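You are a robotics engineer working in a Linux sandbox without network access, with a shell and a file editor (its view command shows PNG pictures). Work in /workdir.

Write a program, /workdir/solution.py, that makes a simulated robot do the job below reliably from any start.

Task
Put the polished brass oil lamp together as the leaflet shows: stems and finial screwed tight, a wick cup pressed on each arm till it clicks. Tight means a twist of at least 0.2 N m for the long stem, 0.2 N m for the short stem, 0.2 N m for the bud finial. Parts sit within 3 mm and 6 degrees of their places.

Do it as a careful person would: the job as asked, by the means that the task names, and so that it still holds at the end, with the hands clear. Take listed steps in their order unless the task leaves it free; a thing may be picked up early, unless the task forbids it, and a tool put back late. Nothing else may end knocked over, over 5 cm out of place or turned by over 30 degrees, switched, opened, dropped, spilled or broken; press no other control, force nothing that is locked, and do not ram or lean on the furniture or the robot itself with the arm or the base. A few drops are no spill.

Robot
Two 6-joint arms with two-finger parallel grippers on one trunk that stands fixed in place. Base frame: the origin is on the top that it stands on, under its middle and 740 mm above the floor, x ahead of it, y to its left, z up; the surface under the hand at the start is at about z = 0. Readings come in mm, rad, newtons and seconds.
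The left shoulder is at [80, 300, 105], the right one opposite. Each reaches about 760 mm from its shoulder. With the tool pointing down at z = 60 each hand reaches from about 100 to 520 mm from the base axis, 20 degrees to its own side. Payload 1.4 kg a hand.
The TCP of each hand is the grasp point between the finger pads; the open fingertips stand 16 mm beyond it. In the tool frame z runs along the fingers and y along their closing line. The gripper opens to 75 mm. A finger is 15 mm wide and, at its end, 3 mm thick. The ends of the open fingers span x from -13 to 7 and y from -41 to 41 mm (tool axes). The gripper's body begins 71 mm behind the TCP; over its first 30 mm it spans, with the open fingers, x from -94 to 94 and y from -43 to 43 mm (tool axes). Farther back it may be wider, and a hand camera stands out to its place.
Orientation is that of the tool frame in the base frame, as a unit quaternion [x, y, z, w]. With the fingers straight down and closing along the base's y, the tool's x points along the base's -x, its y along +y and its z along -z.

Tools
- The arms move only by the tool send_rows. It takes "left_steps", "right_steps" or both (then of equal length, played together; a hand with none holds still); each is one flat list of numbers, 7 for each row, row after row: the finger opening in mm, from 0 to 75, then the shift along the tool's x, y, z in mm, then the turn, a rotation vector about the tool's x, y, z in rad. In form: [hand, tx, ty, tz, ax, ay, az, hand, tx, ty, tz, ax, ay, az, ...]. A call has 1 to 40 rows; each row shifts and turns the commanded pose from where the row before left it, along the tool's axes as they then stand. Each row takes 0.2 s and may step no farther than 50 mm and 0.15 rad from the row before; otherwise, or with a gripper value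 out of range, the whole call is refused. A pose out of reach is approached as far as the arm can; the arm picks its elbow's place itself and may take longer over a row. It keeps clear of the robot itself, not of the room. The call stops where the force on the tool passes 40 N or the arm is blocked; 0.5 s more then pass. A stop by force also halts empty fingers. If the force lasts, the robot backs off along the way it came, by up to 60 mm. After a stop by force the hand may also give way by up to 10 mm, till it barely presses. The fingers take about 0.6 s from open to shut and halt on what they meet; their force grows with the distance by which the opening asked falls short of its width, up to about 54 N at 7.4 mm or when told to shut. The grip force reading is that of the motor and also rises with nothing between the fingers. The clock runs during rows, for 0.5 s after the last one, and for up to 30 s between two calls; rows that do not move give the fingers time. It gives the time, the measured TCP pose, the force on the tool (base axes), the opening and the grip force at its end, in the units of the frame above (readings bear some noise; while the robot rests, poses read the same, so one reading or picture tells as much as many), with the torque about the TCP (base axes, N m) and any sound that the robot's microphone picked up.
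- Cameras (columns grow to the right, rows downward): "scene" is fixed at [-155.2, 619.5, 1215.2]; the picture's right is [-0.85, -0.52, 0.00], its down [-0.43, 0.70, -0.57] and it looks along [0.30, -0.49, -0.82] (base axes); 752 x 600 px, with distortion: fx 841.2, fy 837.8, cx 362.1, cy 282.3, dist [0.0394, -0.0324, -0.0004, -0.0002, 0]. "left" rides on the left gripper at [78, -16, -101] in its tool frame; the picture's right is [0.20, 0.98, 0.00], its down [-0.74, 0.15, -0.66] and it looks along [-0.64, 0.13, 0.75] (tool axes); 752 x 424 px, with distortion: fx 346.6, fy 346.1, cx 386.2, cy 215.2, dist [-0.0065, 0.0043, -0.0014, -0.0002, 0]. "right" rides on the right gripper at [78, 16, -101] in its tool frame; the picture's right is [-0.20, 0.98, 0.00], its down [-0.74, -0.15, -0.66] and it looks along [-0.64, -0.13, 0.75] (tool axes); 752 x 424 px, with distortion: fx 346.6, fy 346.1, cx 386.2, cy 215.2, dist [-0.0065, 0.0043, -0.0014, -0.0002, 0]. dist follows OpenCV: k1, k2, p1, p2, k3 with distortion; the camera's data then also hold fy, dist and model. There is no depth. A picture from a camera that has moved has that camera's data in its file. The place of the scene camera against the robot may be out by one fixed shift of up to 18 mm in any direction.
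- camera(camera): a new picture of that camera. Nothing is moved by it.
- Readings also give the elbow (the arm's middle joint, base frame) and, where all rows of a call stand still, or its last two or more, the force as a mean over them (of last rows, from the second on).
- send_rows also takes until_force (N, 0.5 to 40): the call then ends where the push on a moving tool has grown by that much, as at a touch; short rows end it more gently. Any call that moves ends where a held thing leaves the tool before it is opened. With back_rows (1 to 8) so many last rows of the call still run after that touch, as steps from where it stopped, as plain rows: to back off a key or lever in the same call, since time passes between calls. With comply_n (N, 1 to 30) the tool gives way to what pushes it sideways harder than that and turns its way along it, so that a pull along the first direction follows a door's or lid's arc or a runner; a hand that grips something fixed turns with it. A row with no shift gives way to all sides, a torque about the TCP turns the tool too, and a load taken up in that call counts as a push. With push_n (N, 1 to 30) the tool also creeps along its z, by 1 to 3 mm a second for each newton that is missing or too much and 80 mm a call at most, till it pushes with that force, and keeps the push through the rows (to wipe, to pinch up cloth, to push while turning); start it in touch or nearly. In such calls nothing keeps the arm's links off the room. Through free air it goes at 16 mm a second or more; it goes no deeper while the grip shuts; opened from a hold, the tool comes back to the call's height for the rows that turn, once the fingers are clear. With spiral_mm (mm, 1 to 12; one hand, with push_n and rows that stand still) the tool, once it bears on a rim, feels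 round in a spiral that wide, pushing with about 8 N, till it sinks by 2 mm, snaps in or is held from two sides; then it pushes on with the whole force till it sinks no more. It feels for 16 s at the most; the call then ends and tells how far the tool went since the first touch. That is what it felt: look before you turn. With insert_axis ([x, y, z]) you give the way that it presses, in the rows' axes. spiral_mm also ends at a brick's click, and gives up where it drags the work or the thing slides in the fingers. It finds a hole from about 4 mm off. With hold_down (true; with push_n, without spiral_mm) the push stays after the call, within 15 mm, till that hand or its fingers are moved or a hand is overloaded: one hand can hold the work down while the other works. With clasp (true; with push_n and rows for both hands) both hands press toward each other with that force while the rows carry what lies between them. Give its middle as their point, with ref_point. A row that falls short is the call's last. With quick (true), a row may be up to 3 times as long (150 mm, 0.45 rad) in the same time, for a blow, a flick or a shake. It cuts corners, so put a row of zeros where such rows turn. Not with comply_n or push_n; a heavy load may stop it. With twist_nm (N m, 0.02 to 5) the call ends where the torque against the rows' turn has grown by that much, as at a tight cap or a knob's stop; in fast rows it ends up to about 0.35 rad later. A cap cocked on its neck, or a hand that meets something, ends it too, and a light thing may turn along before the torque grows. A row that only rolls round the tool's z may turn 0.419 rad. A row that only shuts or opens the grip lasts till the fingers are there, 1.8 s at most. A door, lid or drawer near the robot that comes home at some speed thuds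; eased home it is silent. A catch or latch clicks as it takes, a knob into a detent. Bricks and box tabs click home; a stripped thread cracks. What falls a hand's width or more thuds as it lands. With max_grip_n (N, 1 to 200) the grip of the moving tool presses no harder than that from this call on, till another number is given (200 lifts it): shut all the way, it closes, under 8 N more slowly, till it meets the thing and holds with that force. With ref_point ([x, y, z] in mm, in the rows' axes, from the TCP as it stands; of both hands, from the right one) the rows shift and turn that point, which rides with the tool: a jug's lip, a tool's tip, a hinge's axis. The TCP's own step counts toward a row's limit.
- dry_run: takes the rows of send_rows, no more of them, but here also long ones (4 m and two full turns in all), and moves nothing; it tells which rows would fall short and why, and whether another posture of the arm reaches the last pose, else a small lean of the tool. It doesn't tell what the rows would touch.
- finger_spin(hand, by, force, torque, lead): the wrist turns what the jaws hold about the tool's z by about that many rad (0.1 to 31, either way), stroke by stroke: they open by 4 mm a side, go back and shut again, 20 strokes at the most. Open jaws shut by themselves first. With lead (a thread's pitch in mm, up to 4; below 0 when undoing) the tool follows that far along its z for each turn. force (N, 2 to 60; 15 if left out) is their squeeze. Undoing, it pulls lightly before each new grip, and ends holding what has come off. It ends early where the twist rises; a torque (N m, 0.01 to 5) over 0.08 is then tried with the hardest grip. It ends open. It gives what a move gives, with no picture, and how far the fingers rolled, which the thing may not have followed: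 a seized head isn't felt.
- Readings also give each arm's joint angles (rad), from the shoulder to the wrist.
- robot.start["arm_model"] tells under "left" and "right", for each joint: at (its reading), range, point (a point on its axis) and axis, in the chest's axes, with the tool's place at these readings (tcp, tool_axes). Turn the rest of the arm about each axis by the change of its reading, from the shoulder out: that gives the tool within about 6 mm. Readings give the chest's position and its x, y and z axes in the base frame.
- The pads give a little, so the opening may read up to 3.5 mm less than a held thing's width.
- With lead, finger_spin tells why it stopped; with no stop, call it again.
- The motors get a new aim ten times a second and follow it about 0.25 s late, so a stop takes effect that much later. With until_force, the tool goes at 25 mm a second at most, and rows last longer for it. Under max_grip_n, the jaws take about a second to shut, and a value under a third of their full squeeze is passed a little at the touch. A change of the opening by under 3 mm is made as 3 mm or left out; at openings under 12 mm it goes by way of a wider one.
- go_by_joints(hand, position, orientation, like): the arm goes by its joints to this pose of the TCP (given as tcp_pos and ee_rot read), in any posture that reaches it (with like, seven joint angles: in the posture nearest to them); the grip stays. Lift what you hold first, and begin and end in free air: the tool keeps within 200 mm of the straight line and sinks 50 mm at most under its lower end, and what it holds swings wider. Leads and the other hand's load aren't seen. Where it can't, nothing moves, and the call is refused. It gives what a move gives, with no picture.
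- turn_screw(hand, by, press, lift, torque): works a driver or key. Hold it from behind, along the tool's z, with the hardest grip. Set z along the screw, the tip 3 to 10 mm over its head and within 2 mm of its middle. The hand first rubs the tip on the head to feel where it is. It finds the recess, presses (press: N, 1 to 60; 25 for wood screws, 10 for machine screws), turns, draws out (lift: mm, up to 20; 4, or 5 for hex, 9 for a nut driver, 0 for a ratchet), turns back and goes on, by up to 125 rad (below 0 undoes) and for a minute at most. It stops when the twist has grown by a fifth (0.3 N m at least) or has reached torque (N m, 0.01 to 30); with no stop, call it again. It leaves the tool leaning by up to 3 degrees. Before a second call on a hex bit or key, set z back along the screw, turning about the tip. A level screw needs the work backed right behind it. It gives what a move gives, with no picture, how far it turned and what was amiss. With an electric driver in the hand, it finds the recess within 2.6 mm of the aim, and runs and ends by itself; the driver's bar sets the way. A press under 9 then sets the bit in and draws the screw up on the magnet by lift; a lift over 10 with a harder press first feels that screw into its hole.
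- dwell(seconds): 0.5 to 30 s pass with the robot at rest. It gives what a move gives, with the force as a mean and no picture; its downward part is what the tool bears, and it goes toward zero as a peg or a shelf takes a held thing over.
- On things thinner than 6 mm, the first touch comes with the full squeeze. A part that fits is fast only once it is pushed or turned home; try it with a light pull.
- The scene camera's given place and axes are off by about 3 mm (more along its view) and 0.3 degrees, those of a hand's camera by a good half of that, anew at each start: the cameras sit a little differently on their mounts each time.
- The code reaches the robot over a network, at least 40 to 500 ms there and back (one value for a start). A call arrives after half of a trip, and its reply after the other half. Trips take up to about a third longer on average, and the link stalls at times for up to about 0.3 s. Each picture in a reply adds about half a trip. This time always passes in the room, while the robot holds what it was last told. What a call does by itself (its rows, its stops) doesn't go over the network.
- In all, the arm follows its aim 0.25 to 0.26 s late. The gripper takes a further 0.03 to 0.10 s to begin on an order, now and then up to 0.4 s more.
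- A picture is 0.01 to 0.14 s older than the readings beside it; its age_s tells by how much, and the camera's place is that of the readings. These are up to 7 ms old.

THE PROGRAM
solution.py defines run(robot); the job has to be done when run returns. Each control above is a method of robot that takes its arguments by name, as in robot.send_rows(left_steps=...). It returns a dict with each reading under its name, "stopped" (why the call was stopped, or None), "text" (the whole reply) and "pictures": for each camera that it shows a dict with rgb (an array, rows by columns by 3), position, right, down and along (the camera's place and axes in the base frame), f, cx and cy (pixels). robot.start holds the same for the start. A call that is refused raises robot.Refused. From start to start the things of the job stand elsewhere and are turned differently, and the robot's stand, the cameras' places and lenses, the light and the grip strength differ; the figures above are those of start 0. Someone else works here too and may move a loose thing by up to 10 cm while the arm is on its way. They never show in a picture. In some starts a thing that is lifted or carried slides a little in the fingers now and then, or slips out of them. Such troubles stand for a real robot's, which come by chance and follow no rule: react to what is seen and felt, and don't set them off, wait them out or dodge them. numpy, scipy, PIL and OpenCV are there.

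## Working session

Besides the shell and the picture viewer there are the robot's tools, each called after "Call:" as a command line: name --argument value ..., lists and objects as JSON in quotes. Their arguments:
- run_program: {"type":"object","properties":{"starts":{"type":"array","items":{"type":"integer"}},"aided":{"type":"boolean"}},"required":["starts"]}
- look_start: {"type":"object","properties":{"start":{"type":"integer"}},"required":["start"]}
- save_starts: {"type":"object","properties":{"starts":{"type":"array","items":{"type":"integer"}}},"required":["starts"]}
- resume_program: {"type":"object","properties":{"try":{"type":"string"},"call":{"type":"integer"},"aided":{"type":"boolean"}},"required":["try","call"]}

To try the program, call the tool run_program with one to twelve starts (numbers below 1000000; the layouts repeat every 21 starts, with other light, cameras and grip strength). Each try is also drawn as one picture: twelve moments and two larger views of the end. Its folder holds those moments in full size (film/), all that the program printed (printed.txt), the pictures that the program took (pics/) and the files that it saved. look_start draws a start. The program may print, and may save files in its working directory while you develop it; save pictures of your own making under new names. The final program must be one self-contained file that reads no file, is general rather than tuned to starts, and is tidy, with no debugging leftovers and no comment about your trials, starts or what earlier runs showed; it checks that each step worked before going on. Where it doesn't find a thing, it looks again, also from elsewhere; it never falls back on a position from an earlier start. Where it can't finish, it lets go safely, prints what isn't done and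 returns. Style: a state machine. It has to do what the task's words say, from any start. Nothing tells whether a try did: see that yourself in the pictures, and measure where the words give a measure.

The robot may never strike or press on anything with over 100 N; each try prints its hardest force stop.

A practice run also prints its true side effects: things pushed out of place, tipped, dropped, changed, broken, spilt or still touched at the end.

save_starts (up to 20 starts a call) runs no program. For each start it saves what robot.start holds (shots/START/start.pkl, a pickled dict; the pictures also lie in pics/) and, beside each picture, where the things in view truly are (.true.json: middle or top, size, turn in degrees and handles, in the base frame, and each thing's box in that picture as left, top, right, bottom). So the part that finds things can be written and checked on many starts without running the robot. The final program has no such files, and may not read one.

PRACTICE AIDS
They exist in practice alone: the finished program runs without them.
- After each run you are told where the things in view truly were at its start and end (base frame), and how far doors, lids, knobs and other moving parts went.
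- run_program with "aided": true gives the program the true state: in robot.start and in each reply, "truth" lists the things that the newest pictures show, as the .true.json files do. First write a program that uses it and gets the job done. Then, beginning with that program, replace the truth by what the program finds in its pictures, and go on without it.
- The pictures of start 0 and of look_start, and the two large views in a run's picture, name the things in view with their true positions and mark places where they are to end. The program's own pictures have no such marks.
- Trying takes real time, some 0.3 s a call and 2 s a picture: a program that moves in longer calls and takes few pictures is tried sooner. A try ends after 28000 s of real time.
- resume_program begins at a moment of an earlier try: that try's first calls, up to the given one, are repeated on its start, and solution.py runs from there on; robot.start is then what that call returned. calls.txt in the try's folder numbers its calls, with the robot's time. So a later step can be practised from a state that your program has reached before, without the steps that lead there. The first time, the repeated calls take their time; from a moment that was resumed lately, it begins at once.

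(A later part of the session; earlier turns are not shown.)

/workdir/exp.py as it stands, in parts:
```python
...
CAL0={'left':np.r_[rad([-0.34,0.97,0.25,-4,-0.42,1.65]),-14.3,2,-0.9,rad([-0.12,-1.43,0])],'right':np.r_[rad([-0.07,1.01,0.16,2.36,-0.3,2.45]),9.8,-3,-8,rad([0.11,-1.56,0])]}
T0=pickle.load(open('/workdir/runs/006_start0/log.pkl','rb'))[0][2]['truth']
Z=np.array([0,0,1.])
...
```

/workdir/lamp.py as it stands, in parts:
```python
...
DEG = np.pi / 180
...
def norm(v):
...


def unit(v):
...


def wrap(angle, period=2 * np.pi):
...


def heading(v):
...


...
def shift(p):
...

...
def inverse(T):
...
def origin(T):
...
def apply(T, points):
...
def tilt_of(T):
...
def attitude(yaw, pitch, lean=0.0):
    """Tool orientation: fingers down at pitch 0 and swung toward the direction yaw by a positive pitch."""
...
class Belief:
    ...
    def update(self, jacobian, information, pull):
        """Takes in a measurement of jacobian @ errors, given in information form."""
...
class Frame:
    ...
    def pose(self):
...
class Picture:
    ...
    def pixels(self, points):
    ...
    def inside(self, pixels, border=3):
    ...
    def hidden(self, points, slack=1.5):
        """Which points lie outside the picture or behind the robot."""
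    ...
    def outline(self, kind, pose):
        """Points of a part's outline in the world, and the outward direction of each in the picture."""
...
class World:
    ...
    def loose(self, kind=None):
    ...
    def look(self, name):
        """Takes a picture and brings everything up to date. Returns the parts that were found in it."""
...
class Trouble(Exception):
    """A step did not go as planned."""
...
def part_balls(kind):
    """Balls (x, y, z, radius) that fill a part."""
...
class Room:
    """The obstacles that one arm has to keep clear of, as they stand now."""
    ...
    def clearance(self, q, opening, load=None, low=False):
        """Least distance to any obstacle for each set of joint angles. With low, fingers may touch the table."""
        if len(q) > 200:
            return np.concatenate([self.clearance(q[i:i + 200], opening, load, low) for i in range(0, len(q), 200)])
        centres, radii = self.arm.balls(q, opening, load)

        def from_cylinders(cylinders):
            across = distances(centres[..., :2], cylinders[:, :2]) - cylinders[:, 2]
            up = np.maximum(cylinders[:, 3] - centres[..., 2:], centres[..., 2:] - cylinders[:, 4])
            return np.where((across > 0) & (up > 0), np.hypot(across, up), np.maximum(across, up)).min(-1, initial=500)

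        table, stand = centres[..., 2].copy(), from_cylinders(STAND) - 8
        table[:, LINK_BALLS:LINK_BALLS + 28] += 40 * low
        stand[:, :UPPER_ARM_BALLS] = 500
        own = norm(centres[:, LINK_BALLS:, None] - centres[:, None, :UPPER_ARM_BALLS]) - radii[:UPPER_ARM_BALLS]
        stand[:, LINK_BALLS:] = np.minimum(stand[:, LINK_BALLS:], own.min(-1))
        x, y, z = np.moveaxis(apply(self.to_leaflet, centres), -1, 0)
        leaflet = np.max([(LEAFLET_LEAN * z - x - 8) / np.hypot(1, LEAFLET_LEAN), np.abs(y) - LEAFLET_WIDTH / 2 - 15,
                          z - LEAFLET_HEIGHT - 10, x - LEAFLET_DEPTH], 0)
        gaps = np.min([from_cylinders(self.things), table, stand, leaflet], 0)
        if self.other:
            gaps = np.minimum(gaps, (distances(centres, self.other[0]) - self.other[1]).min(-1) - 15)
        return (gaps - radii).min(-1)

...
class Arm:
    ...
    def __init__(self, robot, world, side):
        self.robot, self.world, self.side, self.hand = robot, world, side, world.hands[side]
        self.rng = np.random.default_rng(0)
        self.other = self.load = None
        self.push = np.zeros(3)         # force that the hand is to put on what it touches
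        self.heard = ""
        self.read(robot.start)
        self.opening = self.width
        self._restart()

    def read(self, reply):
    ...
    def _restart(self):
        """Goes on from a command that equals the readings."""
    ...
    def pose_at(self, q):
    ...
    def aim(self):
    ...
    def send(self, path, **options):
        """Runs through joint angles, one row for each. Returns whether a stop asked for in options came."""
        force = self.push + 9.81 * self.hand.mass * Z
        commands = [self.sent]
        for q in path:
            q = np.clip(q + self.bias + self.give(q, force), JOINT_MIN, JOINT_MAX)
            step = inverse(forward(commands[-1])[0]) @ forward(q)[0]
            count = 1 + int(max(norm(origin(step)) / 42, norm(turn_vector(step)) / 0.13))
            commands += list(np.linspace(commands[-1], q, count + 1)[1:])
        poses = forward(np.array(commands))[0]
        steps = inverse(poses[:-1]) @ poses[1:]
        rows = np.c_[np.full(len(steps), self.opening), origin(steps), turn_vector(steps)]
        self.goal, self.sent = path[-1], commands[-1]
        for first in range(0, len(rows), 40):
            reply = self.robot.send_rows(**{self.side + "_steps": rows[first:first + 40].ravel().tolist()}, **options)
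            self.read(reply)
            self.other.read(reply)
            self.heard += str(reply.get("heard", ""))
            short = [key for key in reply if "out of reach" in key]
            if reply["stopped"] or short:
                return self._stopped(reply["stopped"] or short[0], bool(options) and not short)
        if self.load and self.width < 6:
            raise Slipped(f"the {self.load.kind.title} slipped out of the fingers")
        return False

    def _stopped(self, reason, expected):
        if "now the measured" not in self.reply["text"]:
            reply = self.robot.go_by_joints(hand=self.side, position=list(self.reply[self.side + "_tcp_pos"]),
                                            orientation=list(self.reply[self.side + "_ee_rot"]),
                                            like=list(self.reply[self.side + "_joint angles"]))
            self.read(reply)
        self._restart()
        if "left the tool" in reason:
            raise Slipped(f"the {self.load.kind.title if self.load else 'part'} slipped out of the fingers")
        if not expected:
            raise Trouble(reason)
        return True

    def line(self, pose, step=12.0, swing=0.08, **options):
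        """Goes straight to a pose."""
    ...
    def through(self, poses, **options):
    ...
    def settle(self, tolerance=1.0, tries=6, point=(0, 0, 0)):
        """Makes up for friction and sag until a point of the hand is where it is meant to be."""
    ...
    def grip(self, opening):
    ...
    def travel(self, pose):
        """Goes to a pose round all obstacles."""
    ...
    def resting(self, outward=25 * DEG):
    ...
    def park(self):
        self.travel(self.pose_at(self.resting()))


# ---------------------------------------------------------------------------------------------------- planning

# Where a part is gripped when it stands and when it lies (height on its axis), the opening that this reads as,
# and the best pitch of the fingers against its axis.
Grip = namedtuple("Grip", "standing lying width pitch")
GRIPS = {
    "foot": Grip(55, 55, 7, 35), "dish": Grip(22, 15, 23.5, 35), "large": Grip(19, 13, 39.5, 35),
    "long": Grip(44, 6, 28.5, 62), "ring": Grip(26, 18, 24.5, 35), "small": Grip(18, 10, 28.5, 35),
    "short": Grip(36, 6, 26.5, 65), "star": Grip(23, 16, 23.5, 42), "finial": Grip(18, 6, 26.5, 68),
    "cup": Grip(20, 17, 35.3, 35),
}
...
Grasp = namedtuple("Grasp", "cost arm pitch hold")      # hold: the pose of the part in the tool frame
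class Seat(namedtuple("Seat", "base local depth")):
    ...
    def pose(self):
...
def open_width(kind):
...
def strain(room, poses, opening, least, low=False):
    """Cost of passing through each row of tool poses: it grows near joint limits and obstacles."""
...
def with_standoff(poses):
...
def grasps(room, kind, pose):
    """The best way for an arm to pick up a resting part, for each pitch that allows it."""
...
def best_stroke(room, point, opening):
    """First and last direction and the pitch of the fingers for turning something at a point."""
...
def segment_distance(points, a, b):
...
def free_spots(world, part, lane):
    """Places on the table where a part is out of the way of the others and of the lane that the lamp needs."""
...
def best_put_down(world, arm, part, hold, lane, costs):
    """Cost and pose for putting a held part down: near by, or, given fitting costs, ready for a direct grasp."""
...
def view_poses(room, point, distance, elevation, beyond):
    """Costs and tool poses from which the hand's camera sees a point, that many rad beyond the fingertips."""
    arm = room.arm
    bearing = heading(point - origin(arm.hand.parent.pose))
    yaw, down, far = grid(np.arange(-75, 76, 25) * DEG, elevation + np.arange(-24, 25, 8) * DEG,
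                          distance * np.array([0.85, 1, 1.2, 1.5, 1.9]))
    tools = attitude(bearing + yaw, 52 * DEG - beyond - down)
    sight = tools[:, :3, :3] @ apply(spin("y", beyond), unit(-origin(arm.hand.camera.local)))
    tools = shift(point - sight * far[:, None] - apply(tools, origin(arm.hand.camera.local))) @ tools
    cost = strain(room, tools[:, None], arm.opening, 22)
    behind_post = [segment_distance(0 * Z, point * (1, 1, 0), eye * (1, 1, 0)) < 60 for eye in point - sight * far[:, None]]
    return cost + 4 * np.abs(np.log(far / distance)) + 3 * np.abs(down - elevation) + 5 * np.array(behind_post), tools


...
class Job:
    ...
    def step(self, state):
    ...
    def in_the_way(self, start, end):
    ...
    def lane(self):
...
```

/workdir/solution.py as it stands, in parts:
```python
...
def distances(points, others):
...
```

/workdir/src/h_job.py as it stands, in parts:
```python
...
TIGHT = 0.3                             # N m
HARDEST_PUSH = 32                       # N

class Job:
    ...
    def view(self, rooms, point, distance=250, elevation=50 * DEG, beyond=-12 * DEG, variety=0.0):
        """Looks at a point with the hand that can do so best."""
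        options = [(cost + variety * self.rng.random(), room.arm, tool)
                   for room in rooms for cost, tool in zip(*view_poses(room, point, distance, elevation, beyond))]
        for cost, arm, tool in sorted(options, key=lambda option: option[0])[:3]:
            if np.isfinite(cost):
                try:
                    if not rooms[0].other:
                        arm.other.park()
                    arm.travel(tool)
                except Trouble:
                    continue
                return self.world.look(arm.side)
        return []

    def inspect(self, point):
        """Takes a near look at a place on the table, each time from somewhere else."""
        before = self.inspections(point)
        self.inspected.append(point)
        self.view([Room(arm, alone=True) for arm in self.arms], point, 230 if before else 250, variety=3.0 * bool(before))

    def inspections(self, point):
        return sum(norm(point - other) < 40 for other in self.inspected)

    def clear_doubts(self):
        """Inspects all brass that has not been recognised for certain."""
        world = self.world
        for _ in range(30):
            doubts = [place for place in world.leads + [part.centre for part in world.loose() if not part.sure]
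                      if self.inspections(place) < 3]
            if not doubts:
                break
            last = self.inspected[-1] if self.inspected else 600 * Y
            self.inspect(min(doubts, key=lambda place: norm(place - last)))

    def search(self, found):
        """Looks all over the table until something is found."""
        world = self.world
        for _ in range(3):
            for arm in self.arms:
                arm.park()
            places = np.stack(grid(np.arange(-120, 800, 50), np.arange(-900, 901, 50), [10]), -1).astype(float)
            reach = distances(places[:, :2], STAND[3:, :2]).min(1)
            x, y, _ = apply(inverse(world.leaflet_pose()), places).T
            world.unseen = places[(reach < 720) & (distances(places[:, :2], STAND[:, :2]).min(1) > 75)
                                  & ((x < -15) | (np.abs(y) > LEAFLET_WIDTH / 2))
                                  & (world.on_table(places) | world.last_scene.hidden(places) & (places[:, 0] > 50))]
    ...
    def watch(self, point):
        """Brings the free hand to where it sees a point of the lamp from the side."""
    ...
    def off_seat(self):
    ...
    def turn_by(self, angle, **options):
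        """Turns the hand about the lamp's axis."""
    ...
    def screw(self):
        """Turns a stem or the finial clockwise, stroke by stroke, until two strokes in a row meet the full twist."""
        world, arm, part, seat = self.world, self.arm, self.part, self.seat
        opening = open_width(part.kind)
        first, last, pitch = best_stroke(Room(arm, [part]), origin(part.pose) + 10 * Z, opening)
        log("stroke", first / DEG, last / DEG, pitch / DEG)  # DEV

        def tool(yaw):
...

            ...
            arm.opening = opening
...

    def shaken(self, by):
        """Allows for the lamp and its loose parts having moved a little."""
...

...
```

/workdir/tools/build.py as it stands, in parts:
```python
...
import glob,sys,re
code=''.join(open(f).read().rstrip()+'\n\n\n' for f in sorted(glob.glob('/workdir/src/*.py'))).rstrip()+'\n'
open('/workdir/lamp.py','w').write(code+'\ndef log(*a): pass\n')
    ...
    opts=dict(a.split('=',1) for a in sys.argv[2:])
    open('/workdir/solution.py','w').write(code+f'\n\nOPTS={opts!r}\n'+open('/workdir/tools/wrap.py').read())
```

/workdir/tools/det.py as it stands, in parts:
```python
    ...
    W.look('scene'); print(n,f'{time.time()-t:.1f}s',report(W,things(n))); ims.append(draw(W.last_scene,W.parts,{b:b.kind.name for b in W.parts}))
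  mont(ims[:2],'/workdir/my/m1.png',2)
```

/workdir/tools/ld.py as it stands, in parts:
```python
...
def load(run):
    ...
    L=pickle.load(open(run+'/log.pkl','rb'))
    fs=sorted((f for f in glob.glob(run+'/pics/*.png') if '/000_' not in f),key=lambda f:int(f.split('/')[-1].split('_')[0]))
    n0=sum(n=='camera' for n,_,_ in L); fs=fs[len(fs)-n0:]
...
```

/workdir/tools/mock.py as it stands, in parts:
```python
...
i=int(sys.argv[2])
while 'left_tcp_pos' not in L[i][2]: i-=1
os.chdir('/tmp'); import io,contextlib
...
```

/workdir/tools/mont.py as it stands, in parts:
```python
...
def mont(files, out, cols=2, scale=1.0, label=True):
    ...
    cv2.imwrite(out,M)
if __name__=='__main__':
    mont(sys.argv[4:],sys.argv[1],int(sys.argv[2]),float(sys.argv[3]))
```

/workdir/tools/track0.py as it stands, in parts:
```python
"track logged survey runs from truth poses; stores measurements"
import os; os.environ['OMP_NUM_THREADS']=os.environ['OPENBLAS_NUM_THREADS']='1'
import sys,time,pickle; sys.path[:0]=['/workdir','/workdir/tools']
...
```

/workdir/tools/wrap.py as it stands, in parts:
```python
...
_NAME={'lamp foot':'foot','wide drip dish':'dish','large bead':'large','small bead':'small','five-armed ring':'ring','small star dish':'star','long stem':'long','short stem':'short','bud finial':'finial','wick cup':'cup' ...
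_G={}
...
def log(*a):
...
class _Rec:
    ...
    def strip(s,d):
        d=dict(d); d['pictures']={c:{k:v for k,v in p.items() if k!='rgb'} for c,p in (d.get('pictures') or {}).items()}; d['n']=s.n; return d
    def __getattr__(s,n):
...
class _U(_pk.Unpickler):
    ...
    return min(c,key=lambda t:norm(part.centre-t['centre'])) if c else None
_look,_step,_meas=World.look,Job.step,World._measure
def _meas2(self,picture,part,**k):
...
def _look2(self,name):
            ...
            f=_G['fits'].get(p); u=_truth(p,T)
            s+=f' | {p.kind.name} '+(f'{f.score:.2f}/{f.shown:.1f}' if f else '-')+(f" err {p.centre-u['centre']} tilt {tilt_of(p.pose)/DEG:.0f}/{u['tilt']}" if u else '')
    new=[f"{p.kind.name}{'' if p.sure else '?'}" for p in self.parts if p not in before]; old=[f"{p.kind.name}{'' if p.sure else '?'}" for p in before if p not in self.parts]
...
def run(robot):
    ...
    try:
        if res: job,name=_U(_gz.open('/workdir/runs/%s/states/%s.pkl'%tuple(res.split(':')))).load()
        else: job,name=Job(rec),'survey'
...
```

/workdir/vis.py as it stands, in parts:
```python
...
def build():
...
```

```bash
cd /workdir && cat > tools/st.py <<'E'
"load(run,call) -> job from a state pickle, with the current src; replay(run,from,to,hook) with that run's own code"
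import os; os.environ['OMP_NUM_THREADS']=os.environ['OPENBLAS_NUM_THREADS']='1'
import sys,glob,gzip,pickle,time,io; sys.path[:0]=['/workdir','/workdir/tools']
from mont import mont
_code=''.join(open(f).read().rstrip()+'\n\n\n' for f in sorted(glob.glob('/workdir/src/*.py')))+'OPTS={}\n'+open('/workdir/tools/wrap.py').read()
open('/tmp/cur.py','w').write(_code); exec(compile(_code,'/tmp/cur.py','exec'))
print=_bi.print
def rundir(r):
    r=str(r); return r if r.startswith('/') else '/workdir/runs/'+r if '_' in r else sorted(glob.glob('/workdir/runs/%03d_start%s'%(int(r.split('.')[0]),r.split('.')[1] if '.' in r else '*')))[0]
class _Dummy:
    n=0; last={}
    class Refused(Exception): pass
def states(r): return sorted(int(f.split('/')[-1][:-4]) for f in glob.glob(rundir(r)+'/states/*.pkl'))
def load(r,call):
    _G['rec']=_Dummy(); _G['out']=sys.stdout; _G['said']=[]
    job,name=_U(gzip.open(f'{rundir(r)}/states/{call}.pkl')).load(); _G['job']=job; return job
def draw(pic,parts,notes={}):
    im=pic.rgb[:,:,::-1].astype(np.uint8).copy()
    for b in parts:
        P,n=pic.outline(b.kind,b.pose)
        if not len(P): continue
        h=pic.hidden(P); U=pic.pixels(P); ins=pic.inside(U,0)
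        for u,hh in zip(U[ins],h[ins]): im[int(round(u[1])),int(round(u[0]))]=(255,0,0) if hh else (255,255,0)
        if b in notes and ins.any(): cv2.putText(im,notes[b],tuple(int(v) for v in U[ins].max(0)),0,.4,(0,255,0))
    return im
class Player:
    "answers with the logged replies"
    class Refused(Exception): pass
    def __init__(s,r,n,end):
        s.dir=rundir(r); L=pickle.load(open(s.dir+'/log.pkl','rb')); s.n=n; s.end=end; s.first=L[0][2]['n']; s.start=s.last=[e for e in L if e[2]['n']==n and e[0]!='refused'][0][2]
        s.L=[e for e in L[1:] if e[2]['n']>n or e[0]=='refused' and e[2]['n']>=n]
        fs=sorted((f for f in glob.glob(s.dir+'/pics/*.png') if '/000_' not in f),key=lambda f:int(f.split('/')[-1].split('_')[0])); ns=[e[2]['n'] for e in L if e[0]=='camera']
        s.files=dict(zip(ns,fs[len(fs)-len(ns):]))
    def __getattr__(s,name):
        def g(**kw):
            if not s.L or s.n>=s.end: raise _Stop
            n,k,d=s.L.pop(0)
            if n=='refused': raise s.Refused(d['text'])
            while name=='camera' and n!='camera':
                if 'left_tcp_pos' in d:
                    for a in _G['job'].arms: a.read(d)
                n,k,d=s.L.pop(0)
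            if n=='camera' and name!='camera': s.L.insert(0,(n,k,d)); return s.moved
            s.n=d['n']; s.last=d
            if n=='camera':
                c=k['camera']; assert c==kw['camera'],(s.n,c); d=dict(d,pictures={c:dict(d['pictures'][c],rgb=cv2.imread(s.files[s.n])[:,:,::-1].copy())})
            else: s.moved=d
            return d
        return g
def replay(r,calls,start=None,quiet=True,hook=None):
    start=max(n for n in states(r) if n<min(calls)) if start is None else start
    _G.update(rec=Player(r,start,max(calls)),out=io.StringIO() if quiet else sys.stdout,said=[],replay=1,cpu=0,f0=0); ims=[]
    def onlook(W,name):
        if _G['rec'].n in calls:
            ims.append(draw(_G['pic'],W.parts,{p:f'{f.score:.2f}/{f.shown:.1f}' for p,f in _G['fits'].items() if f.score})); cv2.putText(ims[-1],f"{_G['rec'].n} {name}",(5,15),0,.5,(255,255,255))
            if hook: hook(W,_G['pic'])
    _G['onlook']=onlook
    job,name=_U(gzip.open(f'{rundir(r)}/states/{start}.pkl')).load(); _G['job']=job; state=getattr(job,name); _G['rec'].moved=job.arm.reply
    try:
        while state: state=job.step(state)
    except _Stop: pass
    return job,ims
if __name__=='__main__':
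    job,ims=replay(sys.argv[1],[int(a) for a in sys.argv[2:] if a.isdigit()],quiet='v' not in sys.argv); mont(ims,'/workdir/my/m1.png',min(2,len(ims)))
E
cat tools/mont.py; cat > /tmp/t.py <<'E'
from st import *
J=load(23,51); W=J.world; p=J.part
print(J.site,p.centre,tilt_of(p.pose)/DEG)
for a in J.arms:
    room=Room(a,[p],alone=True); t=time.time(); G=grasps(room,p.kind,p.pose); print(a.side,[(g.pitch,round(g.cost,1)) for g in G],time.time()-t)
    for g in G[:3]:
        t=time.time(); print(best_put_down(W,a,p,g.hold,J.lane(),None),time.time()-t)
print(len(free_spots(W,p,J.lane())[0]))
E
PYTHONPATH=tools python /tmp/t.py
```

```text
import sys, cv2, numpy as np
def mont(files, out, cols=2, scale=1.0, label=True):
    ims=[cv2.imread(f) if isinstance(f,str) else f for f in files]
    ims=[cv2.resize(i,None,fx=scale,fy=scale,interpolation=cv2.INTER_AREA if scale<1 else cv2.INTER_CUBIC) for i in ims]
    h=max(i.shape[0] for i in ims); w=max(i.shape[1] for i in ims)
    rows=(len(ims)+cols-1)//cols
    M=np.zeros((rows*h,cols*w,3),np.uint8)
    for k,i in enumerate(ims):
        r,c=divmod(k,cols)
        M[r*h:r*h+i.shape[0],c*w:c*w+i.shape[1]]=i
        if label and isinstance(files[k],str): cv2.putText(M,files[k][-28:],(c*w+4,r*h+14),0,0.45,(0,255,0),1)
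    cv2.imwrite(out,M)
if __name__=='__main__':
    mont(sys.argv[4:],sys.argv[1],int(sys.argv[2]),float(sys.argv[3]))Traceback (most recent call last):
  File "/tmp/t.py", line 1, in <module>
    from st import *
  File "/workdir/tools/st.py", line 4, in <module>
    from mont import mont
  File "/workdir/tools/mont.py", line 1, in <module>
    import sys, cv2, numpy as np
ModuleNotFoundError: No module named 'cv2'
```

```bash
cd /workdir && echo $PYTHONPATH; cat > /workdir/tools/py <<'E'
#!/bin/bash
# runs stdin with everything of st.py in scope
(echo "exec(open('/workdir/tools/st.py').read().split('if __name__')[0])"; cat) > /tmp/snip_$$.py; python /tmp/snip_$$.py "$@"; rm /tmp/snip_$$.py
E
chmod +x tools/py; tail -n +2 /tmp/t.py | tools/py
```

```text
[265.  20.   0.] [291.  -88.4  13.7] 92.18583744599357
left [] 0.0025887489318847656
right [] 0.0020210742950439453
182
```

```bash
cd /workdir && cat > tools/ed.py <<'E'
import glob
def sub(f,a,b,n=1):
    f=glob.glob(f'/workdir/src/{f}_*.py')[0] if len(f)==1 else f
    s=open(f).read(); assert s.count(a)==1 or n==0 and a in s,(f,s.count(a),a); open(f,'w').write(s.replace(a,b))
def between(f,a,z,b):
    "replaces from a up to (not including) z"
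    f=glob.glob(f'/workdir/src/{f}_*.py')[0] if len(f)==1 else f
    s=open(f).read(); assert s.count(a)==1,(f,s.count(a),a); i=s.index(a); j=s.index(z,i+len(a)) if z else len(s); open(f,'w').write(s[:i]+b+s[j:])
E
cat > tools/e <<'E'
#!/bin/bash
(cat /workdir/tools/ed.py; cat) | python -
E
chmod +x tools/e; tools/e <<'E'
sub('g','"cost arm pitch hold")      #','"cost arm pitch hold opening")      #')
between('g','''    cost = strain(room, with_standoff(poses), open_width(kind), 2, low=True)''','def best_fitting','''    openings = open_width(kind) - np.array([0, 11])
    costs = np.array([strain(room, with_standoff(poses), opening, 1, low=True) + 2 * i for i, opening in enumerate(openings)])
    cost = costs.min(0)
    best = [np.argmin(np.where(pitches == pitch, cost, np.inf)) for pitch in np.unique(pitches[np.isfinite(cost)])]
    return [Grasp(cost[i], room.arm, pitches[i], inverse(poses[i]) @ pose, openings[costs[:, i].argmin()]) for i in best]


''')
sub('h','arm.opening = open_width(kind)\n','arm.opening = grasp.opening\n')
between('h','    def in_the_way','    def lane','''    def in_the_way(self, start, end):
        def blocks(part):
            balls = part_balls(part.kind)
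            centres = apply(part.pose, balls[:, :3])
            return (np.minimum(segment_distance(centres, start, end), norm(centres - end) - 22) - balls[:, 3]).min() < 90

        return list(filter(blocks, self.world.loose()))

''')
sub('h','''        parts = self.in_the_way(*self.lane())
''','''        start, end = self.lane()
        if norm(end - start) < 12:
            self.site = None
            return self.choose
        parts = self.in_the_way(start, end)
''')
sub('h','''        if norm(end - start) < 15:
            self.site = None
            return self.choose
''','')
sub('h','''            arm.through(shift(places) @ turns)
''','''            arm.through(shift(places) @ turns)
            while (end - origin(arm.hand.pose)) @ unit(end - start) > 5 and norm(arm.push) < 12:
                log("drag", origin(arm.hand.pose) - end, arm.force)  # DEV
                arm.push += 1.5 * unit(end - start)
                arm.send([arm.goal])
''')
E
python tools/build.py dev stop=10 fails=2
```

```text
(no output)
```

Call:
run_program --starts '[0]' --aided true

```text
start 0: the program ran to its end; ended at 580 s after 325 calls; force stops 0; side effects: none; picture: runs/024_start0/film.png
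truly, at the start (base frame, mm): lamp foot middle [322.0, 39.0, 46.0], turned -5.0 degrees; wide drip dish middle [280.0, 282.0, 10.0], turned -4.0 degrees; large bead middle [391.0, 246.0, 14.0], turned 72.0 degrees; five-armed ring middle [468.0, -250.0, 12.0], turned -15.0 degrees; small bead middle [521.0, 40.0, 10.0], turned 86.0 degrees; small star dish middle [494.0, 138.0, 11.0], turned 105.0 degrees; long stem middle [86.0, 106.0, 14.0], turned -46.0 degrees; short stem middle [291.0, -87.0, 13.0], turned -163.0 degrees; bud finial middle [456.0, -431.0, 13.0], turned -61.0 degrees; wick cup middle [321.0, -250.0, 11.0], turned 125.0 degrees; wick cup middle [146.0, -51.0, 11.0], turned 23.0 degrees; wick cup middle [225.0, -223.0, 11.0], turned -63.0 degrees; wick cup middle [366.0, -472.0, 11.0], turned 112.0 degrees; wick cup middle [299.0, -389.0, 11.0], turned 164.0 degrees; leaflet middle [689.0, -51.0, 133.0], turned -88.0 degrees
truly, at the end (base frame, mm): lamp foot middle [275.0, 24.0, 46.0], turned -28.0 degrees; wide drip dish middle [274.0, 24.0, 44.0], turned -107.0 degrees; large bead middle [274.0, 25.0, 68.0], turned 25.0 degrees; five-armed ring middle [468.0, -250.0, 12.0], turned -15.0 degrees; small bead middle [521.0, 40.0, 10.0], turned 86.0 degrees; small star dish middle [494.0, 138.0, 11.0], turned 105.0 degrees; long stem middle [275.0, 24.0, 133.0], turned 139.0 degrees; short stem middle [291.0, -87.0, 13.0], turned -163.0 degrees; wick cup middle [321.0, -250.0, 11.0], turned 125.0 degrees; wick cup middle [146.0, -51.0, 11.0], turned 23.0 degrees; wick cup middle [225.0, -223.0, 11.0], turned -63.0 degrees; wick cup middle [366.0, -472.0, 11.0], turned 112.0 degrees; wick cup middle [299.0, -389.0, 11.0], turned 164.0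 degrees; leaflet middle [689.0, -51.0, 133.0], turned -88.0 degrees
152 screw: it found no way there; nothing moved
291 screw: the fingers did not close on the long stem as they should
324 screw: left hand out of reach, approached as far as the arm can
left 11 calls 324 cpu 26 wall 753
```

```bash
cd /workdir && sed -n '15,$p' runs/024_start0/trace.txt | sed 's/ | foot.*//' | cut -c1-200 | awk '$1<160 || $1>255'
```

```text
  39    look r n=4 +finial -finial?
  39 STATE make_room  t= cpu=15
  39 STATE slide_foot  t= cpu=15
  42    look r n=5
  44    look r n=5
  48 drag [10.5 -3.8 54.3] [ 8.  -1.   0.9]
  55    look r n=6
  55 STATE make_room  t= cpu=16
  55 STATE choose  t= cpu=16
  55 STATE pick dish t= cpu=16
  55 grasp dish [281.  281.3  10.5] left 35 0.32 True
  58    look l n=2 | dish 1.00/0.6 err [ 0.8 -0.5  0.6] tilt 0/0
  60    look l n=2 | dish 1.00/0.6 err [ 0.8 -0.4  0.6] tilt 0/0
  63    look l n=2 | dish 0.94/0.9 err [ 0.8 -0.4  0.6] tilt 0/0
  67    look l n=2 | dish 1.00/0.8 err [ 0.9 -1.1  0.7] tilt 1/1
  67 STATE fit dish t= cpu=17
  67 fit cost 3.32
  71    look r n=7 | dish 1.00/0.3 err [ 0.7 -0.2  0.9] tilt 1/1
  72    look r n=7 | dish 1.00/0.3 err [0.2 0.1 1. ] tilt 2/1
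  73    look l n=7 | dish 0.98/0.7 err [ 0.1 -0.4  1.2] tilt 1/1
  73 align [-0.3  2.1 13.1] 1.19
  78    look r n=6 | dish 0.97/0.3 err [-0.1 -1.1  1.6] tilt 0/0
  79    look l n=7 | dish 0.98/0.6 err [ 0.1 -0.8  1.4] tilt 0/0
  79 align [-0.2  0.5 -0.7] 0.13
  80 enter [ 0.1  0.  -6.5]
  80 STATE lower dish t=189.8 cpu=17
  81 lowered [ 0.7 -1.   0.2]
  84 STATE check dish t=197.8 cpu=17
  85    look r n=7 | dish 1.00/0.4 err [1.6 1.6 0.9] tilt 0/0
  86    look l n=8 | dish 0.97/0.4 err [0.8 0.2 1.4] tilt 0/0
  86 check dish True [-0.2 -0.9  0.7]
  86 STATE choose  t= cpu=18
  86 STATE pick large t= cpu=18
  86 grasp large [391.5 245.2  13.6] left 35 0.14 True
  90    look l n=3 | large 1.00/1.0 err [ 0.3 -0.7 -0.4] tilt 0/0
  92    look l n=3 | large 0.98/1.0 err [ 0.4 -0.8 -0.4] tilt 0/0
  94    look l n=3 | large 0.63/1.0 err [ 0.3 -0.9 -0.3] tilt 0/0
  98    look l n=3 | large 0.66/0.9 err [ 0.  -1.1 -1.5] tilt 0/0
  98 STATE fit large t= cpu=19
  98 fit cost 1.14
 102    look r n=7 | large 0.74/0.4 err [0.  0.1 1.2] tilt 0/3
 103    look r n=7 | large 0.86/0.4 err [0.8 0.4 0.6] tilt 1/3
 104    look l n=9 | large 0.78/0.9 err [ 1.1  0.7 -0.2] tilt 1/3
 104 align [ 2.2 -1.5 13.4] 0.63
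 109    look r n=7 | large 0.81/0.4 err [0.8 0.2 0.1] tilt 0/2
 110    look l n=8 | large 0.83/0.7 err [ 0.8  0.3 -0.1] tilt 0/2
 110 align [-0.1  0.2 -0.5] 0.33
 111 enter [ 0.1  0.9 -6.5]
 111 STATE lower large t=240.0 cpu=20
 112 lowered [ 0.1 -0.2 -1.1]
 115 STATE check large t=246.6 cpu=20
 116    look r n=7 | large 0.95/0.4 err [ 1.2  0.6 -1.3] tilt 0/0
 117    look l n=9 | large 1.00/0.2 err [ 1.1  0.2 -0.8] tilt 0/0
 117 check large True [ 0.  -0.5 -1.8]
 117 STATE choose  t= cpu=20
 117 STATE pick long t= cpu=20
 117 grasp long [ 87.  106.   13.2] left 65 1.46 True
 121    look l n=1 | long 0.99/1.0 err [ 1.2  0.  -0.8] tilt 92/92
 123    look l n=1 | long 0.95/1.0 err [ 1.1 -0.  -0.8] tilt 92/92
 125    look l n=1 | long 0.93/0.8 err [ 1.2 -0.  -0.7] tilt 92/92
 129    look l n=1 | long 0.89/0.6 err [1.8 0.5 0.6] tilt 93/93
 129 STATE fit long t= cpu=20
 129 fit cost 4.78
 133    look r n=7 | long 0.94/0.5 err [0.2 1.8 0.3] tilt 4/9
 134    look r n=7 | long 0.88/0.5 err [ 1.3  1.4 -0.9] tilt 8/9
 135    look l n=4 | long 0.90/0.6 err [ 1.4  0.1 -0.8] tilt 9/9
 135 align [-2.7  0.7 16.8] 8.73
 139    look r n=6 | long 0.84/0.6 err [ 0.6 -0.7 -0.5] tilt 0/1
 140    look l n=4 | long 0.87/0.6 err [ 0.5  0.1 -0.5] tilt 0/1
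 140 align [-0.   1.2  0.5] 0.34
 143    look r n=6 | long 0.89/0.6 err [ 0.6 -0.2 -0.4] tilt 0/0
 144    look l n=4 | long 0.86/0.6 err [ 0.6 -0.  -0.2] tilt 0/0
 144 align [ 0.3  0.6 -0.1] 0.32
 145 enter [ 0.3 -0.1 -6.5]
 145 STATE start_thread long t=295.5 cpu=22
 147    look r n=7 | long 0.79/0.7 err [ 0.8 -0.4  0.4] tilt 1/0
 148    look l n=3 | long 0.72/0.5 err [ 0.6 -0.4  0.1] tilt 1/0
 148 started [-0.  -1.2  2.7]
 150 STATE screw long t=301.8 cpu=22
 150 stroke 10.43 -109.57 55.00
 152 PRINT screw: it found no way there; nothing moved
 152 STATE recover long t=307.2 cpu=22
 153 STATE screw long t=308.7 cpu=22
 153 stroke 10.43 -109.57 55.00
 156    look r n=6 | long 0.82/0.2 err [ 0.8  0.5 -0.7] tilt 0/0
 157    look l n=5 | long 0.92/0.7 err [ 0.8  0.4 -0.4] tilt 0/0
 264 stroke False 127.31 [-0.6 -0.4  0.1] [ 0.4 -0.3 -0.5] None
 268    look r n=5 | long 0.86/0.7 err [ 0.4  1.8 -0.5] tilt 0/0
 269    look l n=5 | long 0.89/0.7 err [ 0.4  1.5 -0.5] tilt 0/0
 278 stroke False 126.64 [-0.2 -0.4  0.1] [ 0.4 -0.3 -0.9] None
 282    look r n=5 | long 0.85/0.7 err [ 0.3  2.5 -1. ] tilt 0/0
 283    look l n=5 | long 0.93/0.7 err [ 0.4  1.4 -0.9] tilt 0/0
 291 PRINT screw: the fingers did not close on the long stem as they should
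 291 STATE recover long t=530.8 cpu=26
 293 STATE screw long t=533.4 cpu=26
 293 stroke 9.69 -110.31 55.00
 296    look r n=5 | long 0.85/0.8 err [ 0.4  1.3 -0.9] tilt 0/0
 297    look l n=5 | long 0.94/0.7 err [ 0.4  1.1 -0.9] tilt 0/0
 306 stroke False 126.51 [-0.2 -0.7  0.1] [ 0.4 -0.3 -1.3] None
 310    look r n=5 | long 0.84/0.7 err [ 0.4  3.2 -1.3] tilt 0/0
 311    look l n=5 | long 0.93/0.7 err [ 0.5  1.8 -1.3] tilt 0/0
 320    REPLY stopped in row 9 (left hand): the torque grew by the amount asked; the commanded pose is now the measured one None
 320 stroke True 55.24 [-0.1  0.1 -0.1] [ 0.4 -0.3 -1.7] stopped in row 9 (left hand): the torque grew by the amount asked; the commanded pose is now the measured one
 324 PRINT screw: left hand out of reach, approached as far as the arm can
 324 STATE recover long t=579.4 cpu=26
 324 STOPPED
 324 END [('lamp foot', [275.0, 24.0, 46.0], -28.0, 0), ('wide drip dish', [274.0, 24.0, 44.0], -107.0, 0), ('large bead', [274.0, 25.0, 68.0], 25.0, 0), ('five-armed ring', [468.0, -250.0, 12.0], -15
```

```bash
cd /workdir && grep "stroke" runs/024_start0/trace.txt | cut -c1-90; tools/py <<'E'
L=pickle.load(open(rundir(24)+'/log.pkl','rb'))
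np.set_printoptions(precision=2)
print('cam',np.mean([d['wall'] for n,k,d in L if n=='camera']),sum(n=='camera' for n,k,d in L))
t=0;A=[]
for n,k,d in L:
    if 't' in d and n=='send_rows':
        rows=len(k.get('left_steps') or k.get('right_steps'))//7; A.append((rows,d['t']-t,d['wall'])); t=d['t']
A=np.array(A); print(A.sum(0),len(A),np.linalg.lstsq(np.c_[A[:,1],np.ones(len(A))],A[:,2])[0])
for n,k,d in L:
    if 149<d['n']<168 or 278<d['n']:
        if n=='refused': print(k,d)
        elif n!='camera':
            q=np.array(d['left_joint angles'])[[0,1,3,4,5,6]]-(0,0,0,0,np.pi/2,0); q[[0,4,5]]*=-1
            T={t['name']:t for t in d['truth']}
            print(d['n'],len(k.get('left_steps',[]))//7,q,d['left_gripper_width'],d['left_gripper_force'],d['left_wrist_torque'][2],T['long stem']['yaw'],T['lamp foot']['yaw'],[(a[:25],v) for a,v in d.items() if 'reach' in a])
E
```

```text
 150 stroke 10.43 -109.57 55.00
 153 stroke 10.43 -109.57 55.00
 166 stroke False 127.20 [-0.3 -0.9  0.1] [0.1 0.  2.3] None
 180 stroke False 127.11 [-0.3 -0.5  0. ] [ 0.2 -0.1  1.7] None
 194 stroke False 127.01 [-0.3 -0.7  0.1] [ 0.2 -0.1  1.5] None
 208 stroke False 126.73 [-0.3 -0.6  0.1] [ 0.3 -0.1  1.1] None
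 222 stroke False 126.92 [-0.8 -0.5  0.1] [ 0.4 -0.2  0.7] None
 236 stroke False 126.73 [-0.3 -0.6  0.1] [ 0.4 -0.2  0.4] None
 250 stroke False 126.86 [-0.3 -0.7  0.1] [ 0.4 -0.2 -0. ] None
 264 stroke False 127.31 [-0.6 -0.4  0.1] [ 0.4 -0.3 -0.5] None
 278 stroke False 126.64 [-0.2 -0.4  0.1] [ 0.4 -0.3 -0.9] None
 293 stroke 9.69 -110.31 55.00
 306 stroke False 126.51 [-0.2 -0.7  0.1] [ 0.4 -0.3 -1.3] None
 320 stroke True 55.24 [-0.1  0.1 -0.1] [ 0.4 -0.3 -1.7] stopped in row 9 (left hand): the
cam 0.9659221045176188 75
[1343.    578.2   654.09] 248 [ 1.21 -0.18]
150 1 [-0.58 -0.25  2.73 -0.49  0.68  0.25] 50.7 0.1 -0.03 106.0 -18.0 []
151 5 [-0.68 -0.23  2.41  0.15  0.5   0.41] 50.7 0.0 -0.04 106.0 -18.0 []
152 13 [-1.17  0.02  2.1   0.65 -0.88 -1.02] 50.7 0.0 0.0 106.0 -18.0 [('left hand out of reach, a', 'row 13 (row 13: the arm would meet the other arm; short by 1.0 mm and 0.105 rad)')]
{'hand': 'left', 'position': [282.0, 46.7, 89.3], 'orientation': [-0.013, 0.893, 0.044, 0.448], 'like': [1.166, 0.021, 0.0, 2.098, 0.651, 2.45, 1.019]} {'text': 'it found no way there; nothing moved', 'n': 152}
153 1 [-1.16 -0.04  2.18  0.51 -0.83 -0.87] 50.7 0.0 0.02 106.0 -18.0 []
154 1 [-1.15 -0.04  2.18  0.52 -0.83 -0.86] 50.7 0.0 0.09 106.0 -18.0 []
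155 1 [-1.17  0.02  2.1   0.66 -0.88 -1.02] 50.7 0.0 -0.02 106.0 -18.0 []
158 1 [-1.17  0.02  2.1   0.66 -0.88 -1.02] 50.7 0.0 -0.02 106.0 -18.0 []
159 1 [-1.19  0.08  2.05  0.7  -0.93 -1.08] 50.7 0.0 -0.01 106.0 -18.0 []
160 1 [-1.18  0.08  2.05  0.7  -0.93 -1.08] 50.7 0.0 -0.03 106.0 -18.0 []
161 1 [-1.18  0.08  2.05  0.7  -0.93 -1.08] 50.7 0.0 -0.01 106.0 -18.0 []
162 1 [-1.18  0.08  2.05  0.7  -0.93 -1.08] 50.7 0.0 -0.02 106.0 -18.0 []
163 1 [-1.18  0.08  2.05  0.7  -0.93 -1.08] 50.7 0.1 -0.04 106.0 -18.0 []
164 1 [-1.18  0.08  2.05  0.7  -0.93 -1.08] 50.7 0.2 0.0 106.0 -18.0 []
165 1 [-1.18  0.08  2.05  0.72 -0.93 -1.08] 28.9 53.2 -0.02 107.0 -18.0 []
166 18 [-0.56  0.21  1.86  1.01  0.92  1.39] 28.3 53.5 0.05 -7.0 -17.0 []
167 2 [-0.57  0.26  1.79  1.13  0.92  1.54] 28.1 54.0 0.02 -11.0 -17.0 []
279 2 [-0.61  0.24  1.8   1.07  0.89  1.49] 29.1 51.5 -0.03 -110.0 -26.0 []
280 1 [-0.61  0.24  1.79  1.06  0.89  1.51] 49.8 0.0 -0.02 -105.0 -26.0 []
281 19 [-1.22  0.03  2.11  0.61 -0.91 -1.02] 50.2 0.1 -0.02 -70.0 -26.0 []
284 1 [-1.25  0.05  2.1   0.62 -0.95 -1.02] 50.2 0.1 -0.03 -70.0 -26.0 []
285 1 [-1.2   0.12  2.03  0.69 -0.94 -1.08] 50.2 0.1 -0.02 -70.0 -26.0 []
286 1 [-1.2   0.12  2.03  0.68 -0.93 -1.09] 50.2 0.1 -0.04 -70.0 -26.0 []
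287 1 [-1.2   0.12  2.03  0.68 -0.93 -1.09] 50.2 0.2 0.01 -70.0 -26.0 []
288 1 [-1.2   0.12  2.03  0.68 -0.93 -1.09] 50.2 0.2 0.0 -70.0 -26.0 []
289 1 [-1.2   0.12  2.03  0.69 -0.92 -1.09] 50.2 0.0 -0.04 -70.0 -26.0 []
290 1 [-1.19  0.12  2.03  0.69 -0.92 -1.09] 50.2 0.1 0.0 -70.0 -26.0 []
291 1 [-1.19  0.12  2.03  0.71 -0.92 -1.09] 38.4 53.9 0.01 -70.0 -26.0 []
292 2 [-1.23  0.05  2.16  0.5  -0.98 -0.92] 38.4 54.4 0.0 -70.0 -26.0 []
293 1 [-1.26  0.04  2.16  0.5  -0.96 -0.9 ] 60.2 0.1 0.04 -70.0 -26.0 []
294 2 [-1.25  0.01  2.16  0.52 -0.93 -0.93] 60.2 0.1 0.02 -70.0 -26.0 []
295 1 [-1.25  0.04  2.11  0.59 -0.94 -0.99] 60.2 0.0 0.01 -70.0 -26.0 []
298 1 [-1.25  0.04  2.11  0.59 -0.94 -0.99] 60.2 0.1 0.0 -70.0 -26.0 []
299 1 [-1.19  0.1   2.05  0.66 -0.94 -1.07] 60.2 0.1 -0.03 -70.0 -26.0 []
300 1 [-1.19  0.11  2.04  0.67 -0.93 -1.07] 60.2 0.0 0.03 -70.0 -26.0 []
301 1 [-1.19  0.11  2.04  0.67 -0.92 -1.07] 60.2 0.0 0.04 -70.0 -26.0 []
302 1 [-1.19  0.11  2.04  0.67 -0.92 -1.07] 60.2 0.1 -0.02 -70.0 -26.0 []
303 1 [-1.19  0.11  2.04  0.67 -0.92 -1.07] 60.2 0.1 -0.04 -70.0 -26.0 []
304 1 [-1.19  0.11  2.04  0.67 -0.92 -1.07] 60.2 0.0 0.02 -70.0 -26.0 []
305 1 [-1.19  0.11  2.04  0.69 -0.95 -1.07] 28.5 54.2 -0.01 -71.0 -26.0 []
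306 18 [-0.58  0.22  1.85  0.97  0.92  1.37] 28.1 54.1 0.05 171.0 -26.0 []
307 2 [-0.62  0.26  1.78  1.09  0.89  1.51] 28.1 53.7 0.01 166.0 -28.0 []
308 1 [-0.61  0.25  1.78  1.06  0.89  1.52] 50.0 0.0 -0.03 167.0 -28.0 []
309 19 [-1.22  0.03  2.11  0.6  -0.9  -1.  ] 50.2 0.2 -0.01 -158.0 -28.0 []
312 1 [-1.25  0.04  2.11  0.6  -0.94 -1.  ] 50.2 0.0 -0.03 -158.0 -28.0 []
313 1 [-1.2   0.11  2.04  0.66 -0.94 -1.06] 50.2 0.0 -0.03 -158.0 -28.0 []
314 1 [-1.2   0.12  2.03  0.67 -0.93 -1.08] 50.2 0.1 0.02 -158.0 -28.0 []
315 1 [-1.2   0.12  2.03  0.67 -0.93 -1.08] 50.2 0.1 -0.01 -158.0 -28.0 []
316 1 [-1.2   0.12  2.03  0.67 -0.93 -1.08] 50.2 0.0 0.02 -158.0 -28.0 []
317 1 [-1.2   0.12  2.03  0.68 -0.92 -1.08] 50.2 0.1 -0.03 -158.0 -28.0 []
318 1 [-1.2   0.12  2.03  0.68 -0.92 -1.08] 50.2 0.1 0.05 -158.0 -28.0 []
319 1 [-1.2   0.12  2.03  0.69 -0.95 -1.07] 29.4 54.2 0.06 -160.0 -28.0 []
320 18 [-0.92 -0.21  2.42  0.06 -0.1  -0.03] 28.5 48.9 -0.06 139.0 -28.0 []
321 1 [-0.92 -0.21  2.42  0.06 -0.09 -0.03] 28.5 48.9 0.08 139.0 -28.0 []
322 1 [-0.92 -0.21  2.42  0.06 -0.1  -0.03] 50.5 0.2 -0.03 139.0 -28.0 []
323 9 [-1.13 -0.02  2.17  0.44 -0.76 -0.75] 50.5 0.0 -0.01 139.0 -28.0 [('left hand out of reach, a', 'row 8 (row 8: the arm would meet the other arm; short by 2.0 mm and 0.105 rad)')]
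324 0 [-1.13 -0.02  2.17  0.44 -0.76 -0.75] 50.5 0.1 0.04 139.0 -28.0 []
```

```bash
cd /workdir && tools/py <<'E'
for r in glob.glob('/workdir/runs/021*')+glob.glob('/workdir/runs/022*')+glob.glob('/workdir/runs/016*'):
    L=pickle.load(open(r+'/log.pkl','rb'))
    print(r[-12:],round(sum(d.get('wall',0) for n,k,d in L if n!='camera')),round(max(d.get('t',0) for n,k,d in L)-L[0][2]['t']),round(np.mean([d['wall'] for n,k,d in L if n=='camera']),1),time.ctime(os.path.getmtime(r+'/solution.py')),time.ctime(os.path.getmtime(r+'/log.pkl')))
J=load(24,152); a,o=J.arms
c,r=a.balls(a.hand.read,50,None); c2,r2=o.balls(o.hand.read,o.opening,None); D=distances(c,c2)-r[:,None]-r2; print(D.min(),np.unravel_index(D.argmin(),D.shape))
E
ps aux --sort=-%cpu | head -5
```

```text
/021_start11 55 118 0.7 Thu Dec 31 06:25:34 2026 Thu Dec 31 06:26:57 2026
s/021_start1 59 130 0.8 Thu Dec 31 06:25:42 2026 Thu Dec 31 06:27:10 2026
s/021_start2 52 115 0.8 Thu Dec 31 06:25:35 2026 Thu Dec 31 06:26:56 2026
/021_start20 53 106 0.7 Thu Dec 31 06:25:34 2026 Thu Dec 31 06:26:52 2026
s/021_start4 54 116 0.8 Thu Dec 31 06:25:35 2026 Thu Dec 31 06:27:01 2026
s/021_start8 58 130 0.8 Thu Dec 31 06:25:42 2026 Thu Dec 31 06:27:11 2026
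s/022_start0 45 110 0.8 Thu Dec 31 06:29:45 2026 Thu Dec 31 06:30:43 2026
s/016_start0 72 77 0.9 Thu Dec 31 06:12:16 2026 Thu Dec 31 06:13:57 2026
23.56157217526883 (np.int64(49), np.int64(26))
USER       PID %CPU %MEM    VSZ   RSS TTY      STAT START   TIME COMMAND
root         1  0.2  0.3  65372 13384 ?        S<Ll 05:19   0:18 /process_api --firecracker-init --addr 0.0.0.0:2024 --max-ws-buffer-size 32768 --block-local-connections --log-vsock-port 5002 --control-vsock-port 5001 --listen-vsock-port 2024 --tcp-readiness-only --auth-required
root      4101  0.2  0.0      0     0 ?        I    07:03   0:02 [kdamond.0]
```

```bash
cd /workdir
tools/e <<'E'
sub('f',".min(-1) - 15)",".min(-1) - 30)")
between('f','    def _stopped','        if "left the tool"','''    def _stopped(self, reason, expected):
        self._restart()
        self.in_step = "now the measured" in reason
''')
sub('f','''        self.heard = ""
''','''        self.heard = ""
        self.in_step = True             # whether the commanded pose is known exactly
''')
sub('f','''        self.travel(self.pose_at(self.resting()))
''','''        self.travel(self.pose_at(self.resting()))
        if not self.in_step:
            self.in_step = True
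            self.read(self.robot.go_by_joints(hand=self.side, position=list(self.reply[self.side + "_tcp_pos"]),
                                              orientation=list(self.reply[self.side + "_ee_rot"]),
                                              like=list(self.reply[self.side + "_joint angles"])))
            self._restart()
''')
sub('f','''return self._stopped(reply["stopped"] or short[0],''','''return self._stopped(reply["stopped"] or str(reply[short[0]]),''')
sub('g',"strain(room, tools[:, None], arm.opening, 22)","strain(room, tools[:, None], arm.opening, 18)")
between('h','''        first, last, pitch = best_stroke''','    def shaken','''        arm.other.park()
        first, last, pitch = best_stroke(Room(arm, [part]), origin(part.pose) + 10 * Z, opening)
        log("stroke", first / DEG, last / DEG, pitch / DEG)  # DEV

        def tool(yaw):
            return shift(origin(part.pose) + 9 * Z) @ attitude(yaw, pitch)

        if norm(origin(arm.aim) - origin(tool(0))) > 40:
            arm.opening = opening
            arm.travel(tool((first + last) / 2) @ shift(-60 * Z))
        arm.line(tool(np.clip(heading(arm.aim[:3, 2]), last, first)), step=6)
        stops = 0
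        for _ in range(25):
            self.turn_by(wrap(first - heading(arm.aim[:3, 2])))
            world.look(arm.side)
            arm.line(tool(first))
            arm.settle(2.0, tries=2)
            arm.grip(0)
            if abs(arm.width - GRIPS[part.kind.name].width) > 4:
                raise Trouble(f"the fingers did not close on the {part.kind.title} as they should")
            stopped = self.turn_by(last - first, twist_nm=TIGHT)
            turned = wrap(first - heading(arm.hand.pose[:3, 2]))
            log("stroke", stopped, turned / DEG, arm.torque * 100, self.off_seat(), origin(arm.hand.pose) - origin(tool(0)), _yaws())  # DEV
            arm.grip(opening)
            part.local = shift(-THREAD * turned / (2 * np.pi) * Z) @ part.local
            self.shaken(2.0 if stopped else 0.5)
            world.look(arm.side)
            arm.bias = np.zeros(6)
            arm.line(tool(first - turned))
            stops = stops + 1 if stopped and (not stops or turned < 35 * DEG) else int(stopped)
            if stops == 2:
                self.turn_by((first + last) / 2 - first + turned)
                arm.line(arm.aim @ shift(-60 * Z))
                self.watch(part.centre)
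                return self.check
        raise Trouble(f"the {part.kind.title} does not get tight")

''')
sub('h','''HARDEST_PUSH =''','''THREAD = 1.25                           # mm for a turn
HARDEST_PUSH =''')
sub('/workdir/tools/wrap.py','_look,_step,_meas=','''def _yaws(): return ' '.join(f"{_NAME[t['name']]}:{t['yaw']:.0f}" for t in _G['rec'].last.get('truth') or [] if t['name']!='leaflet' and t['centre'][2]>40 and _NAME[t['name']] not in('dish','large','small','cup'))
_look,_step,_meas=''')
E
python tools/build.py dev fails=5
```

```text
(no output)
```

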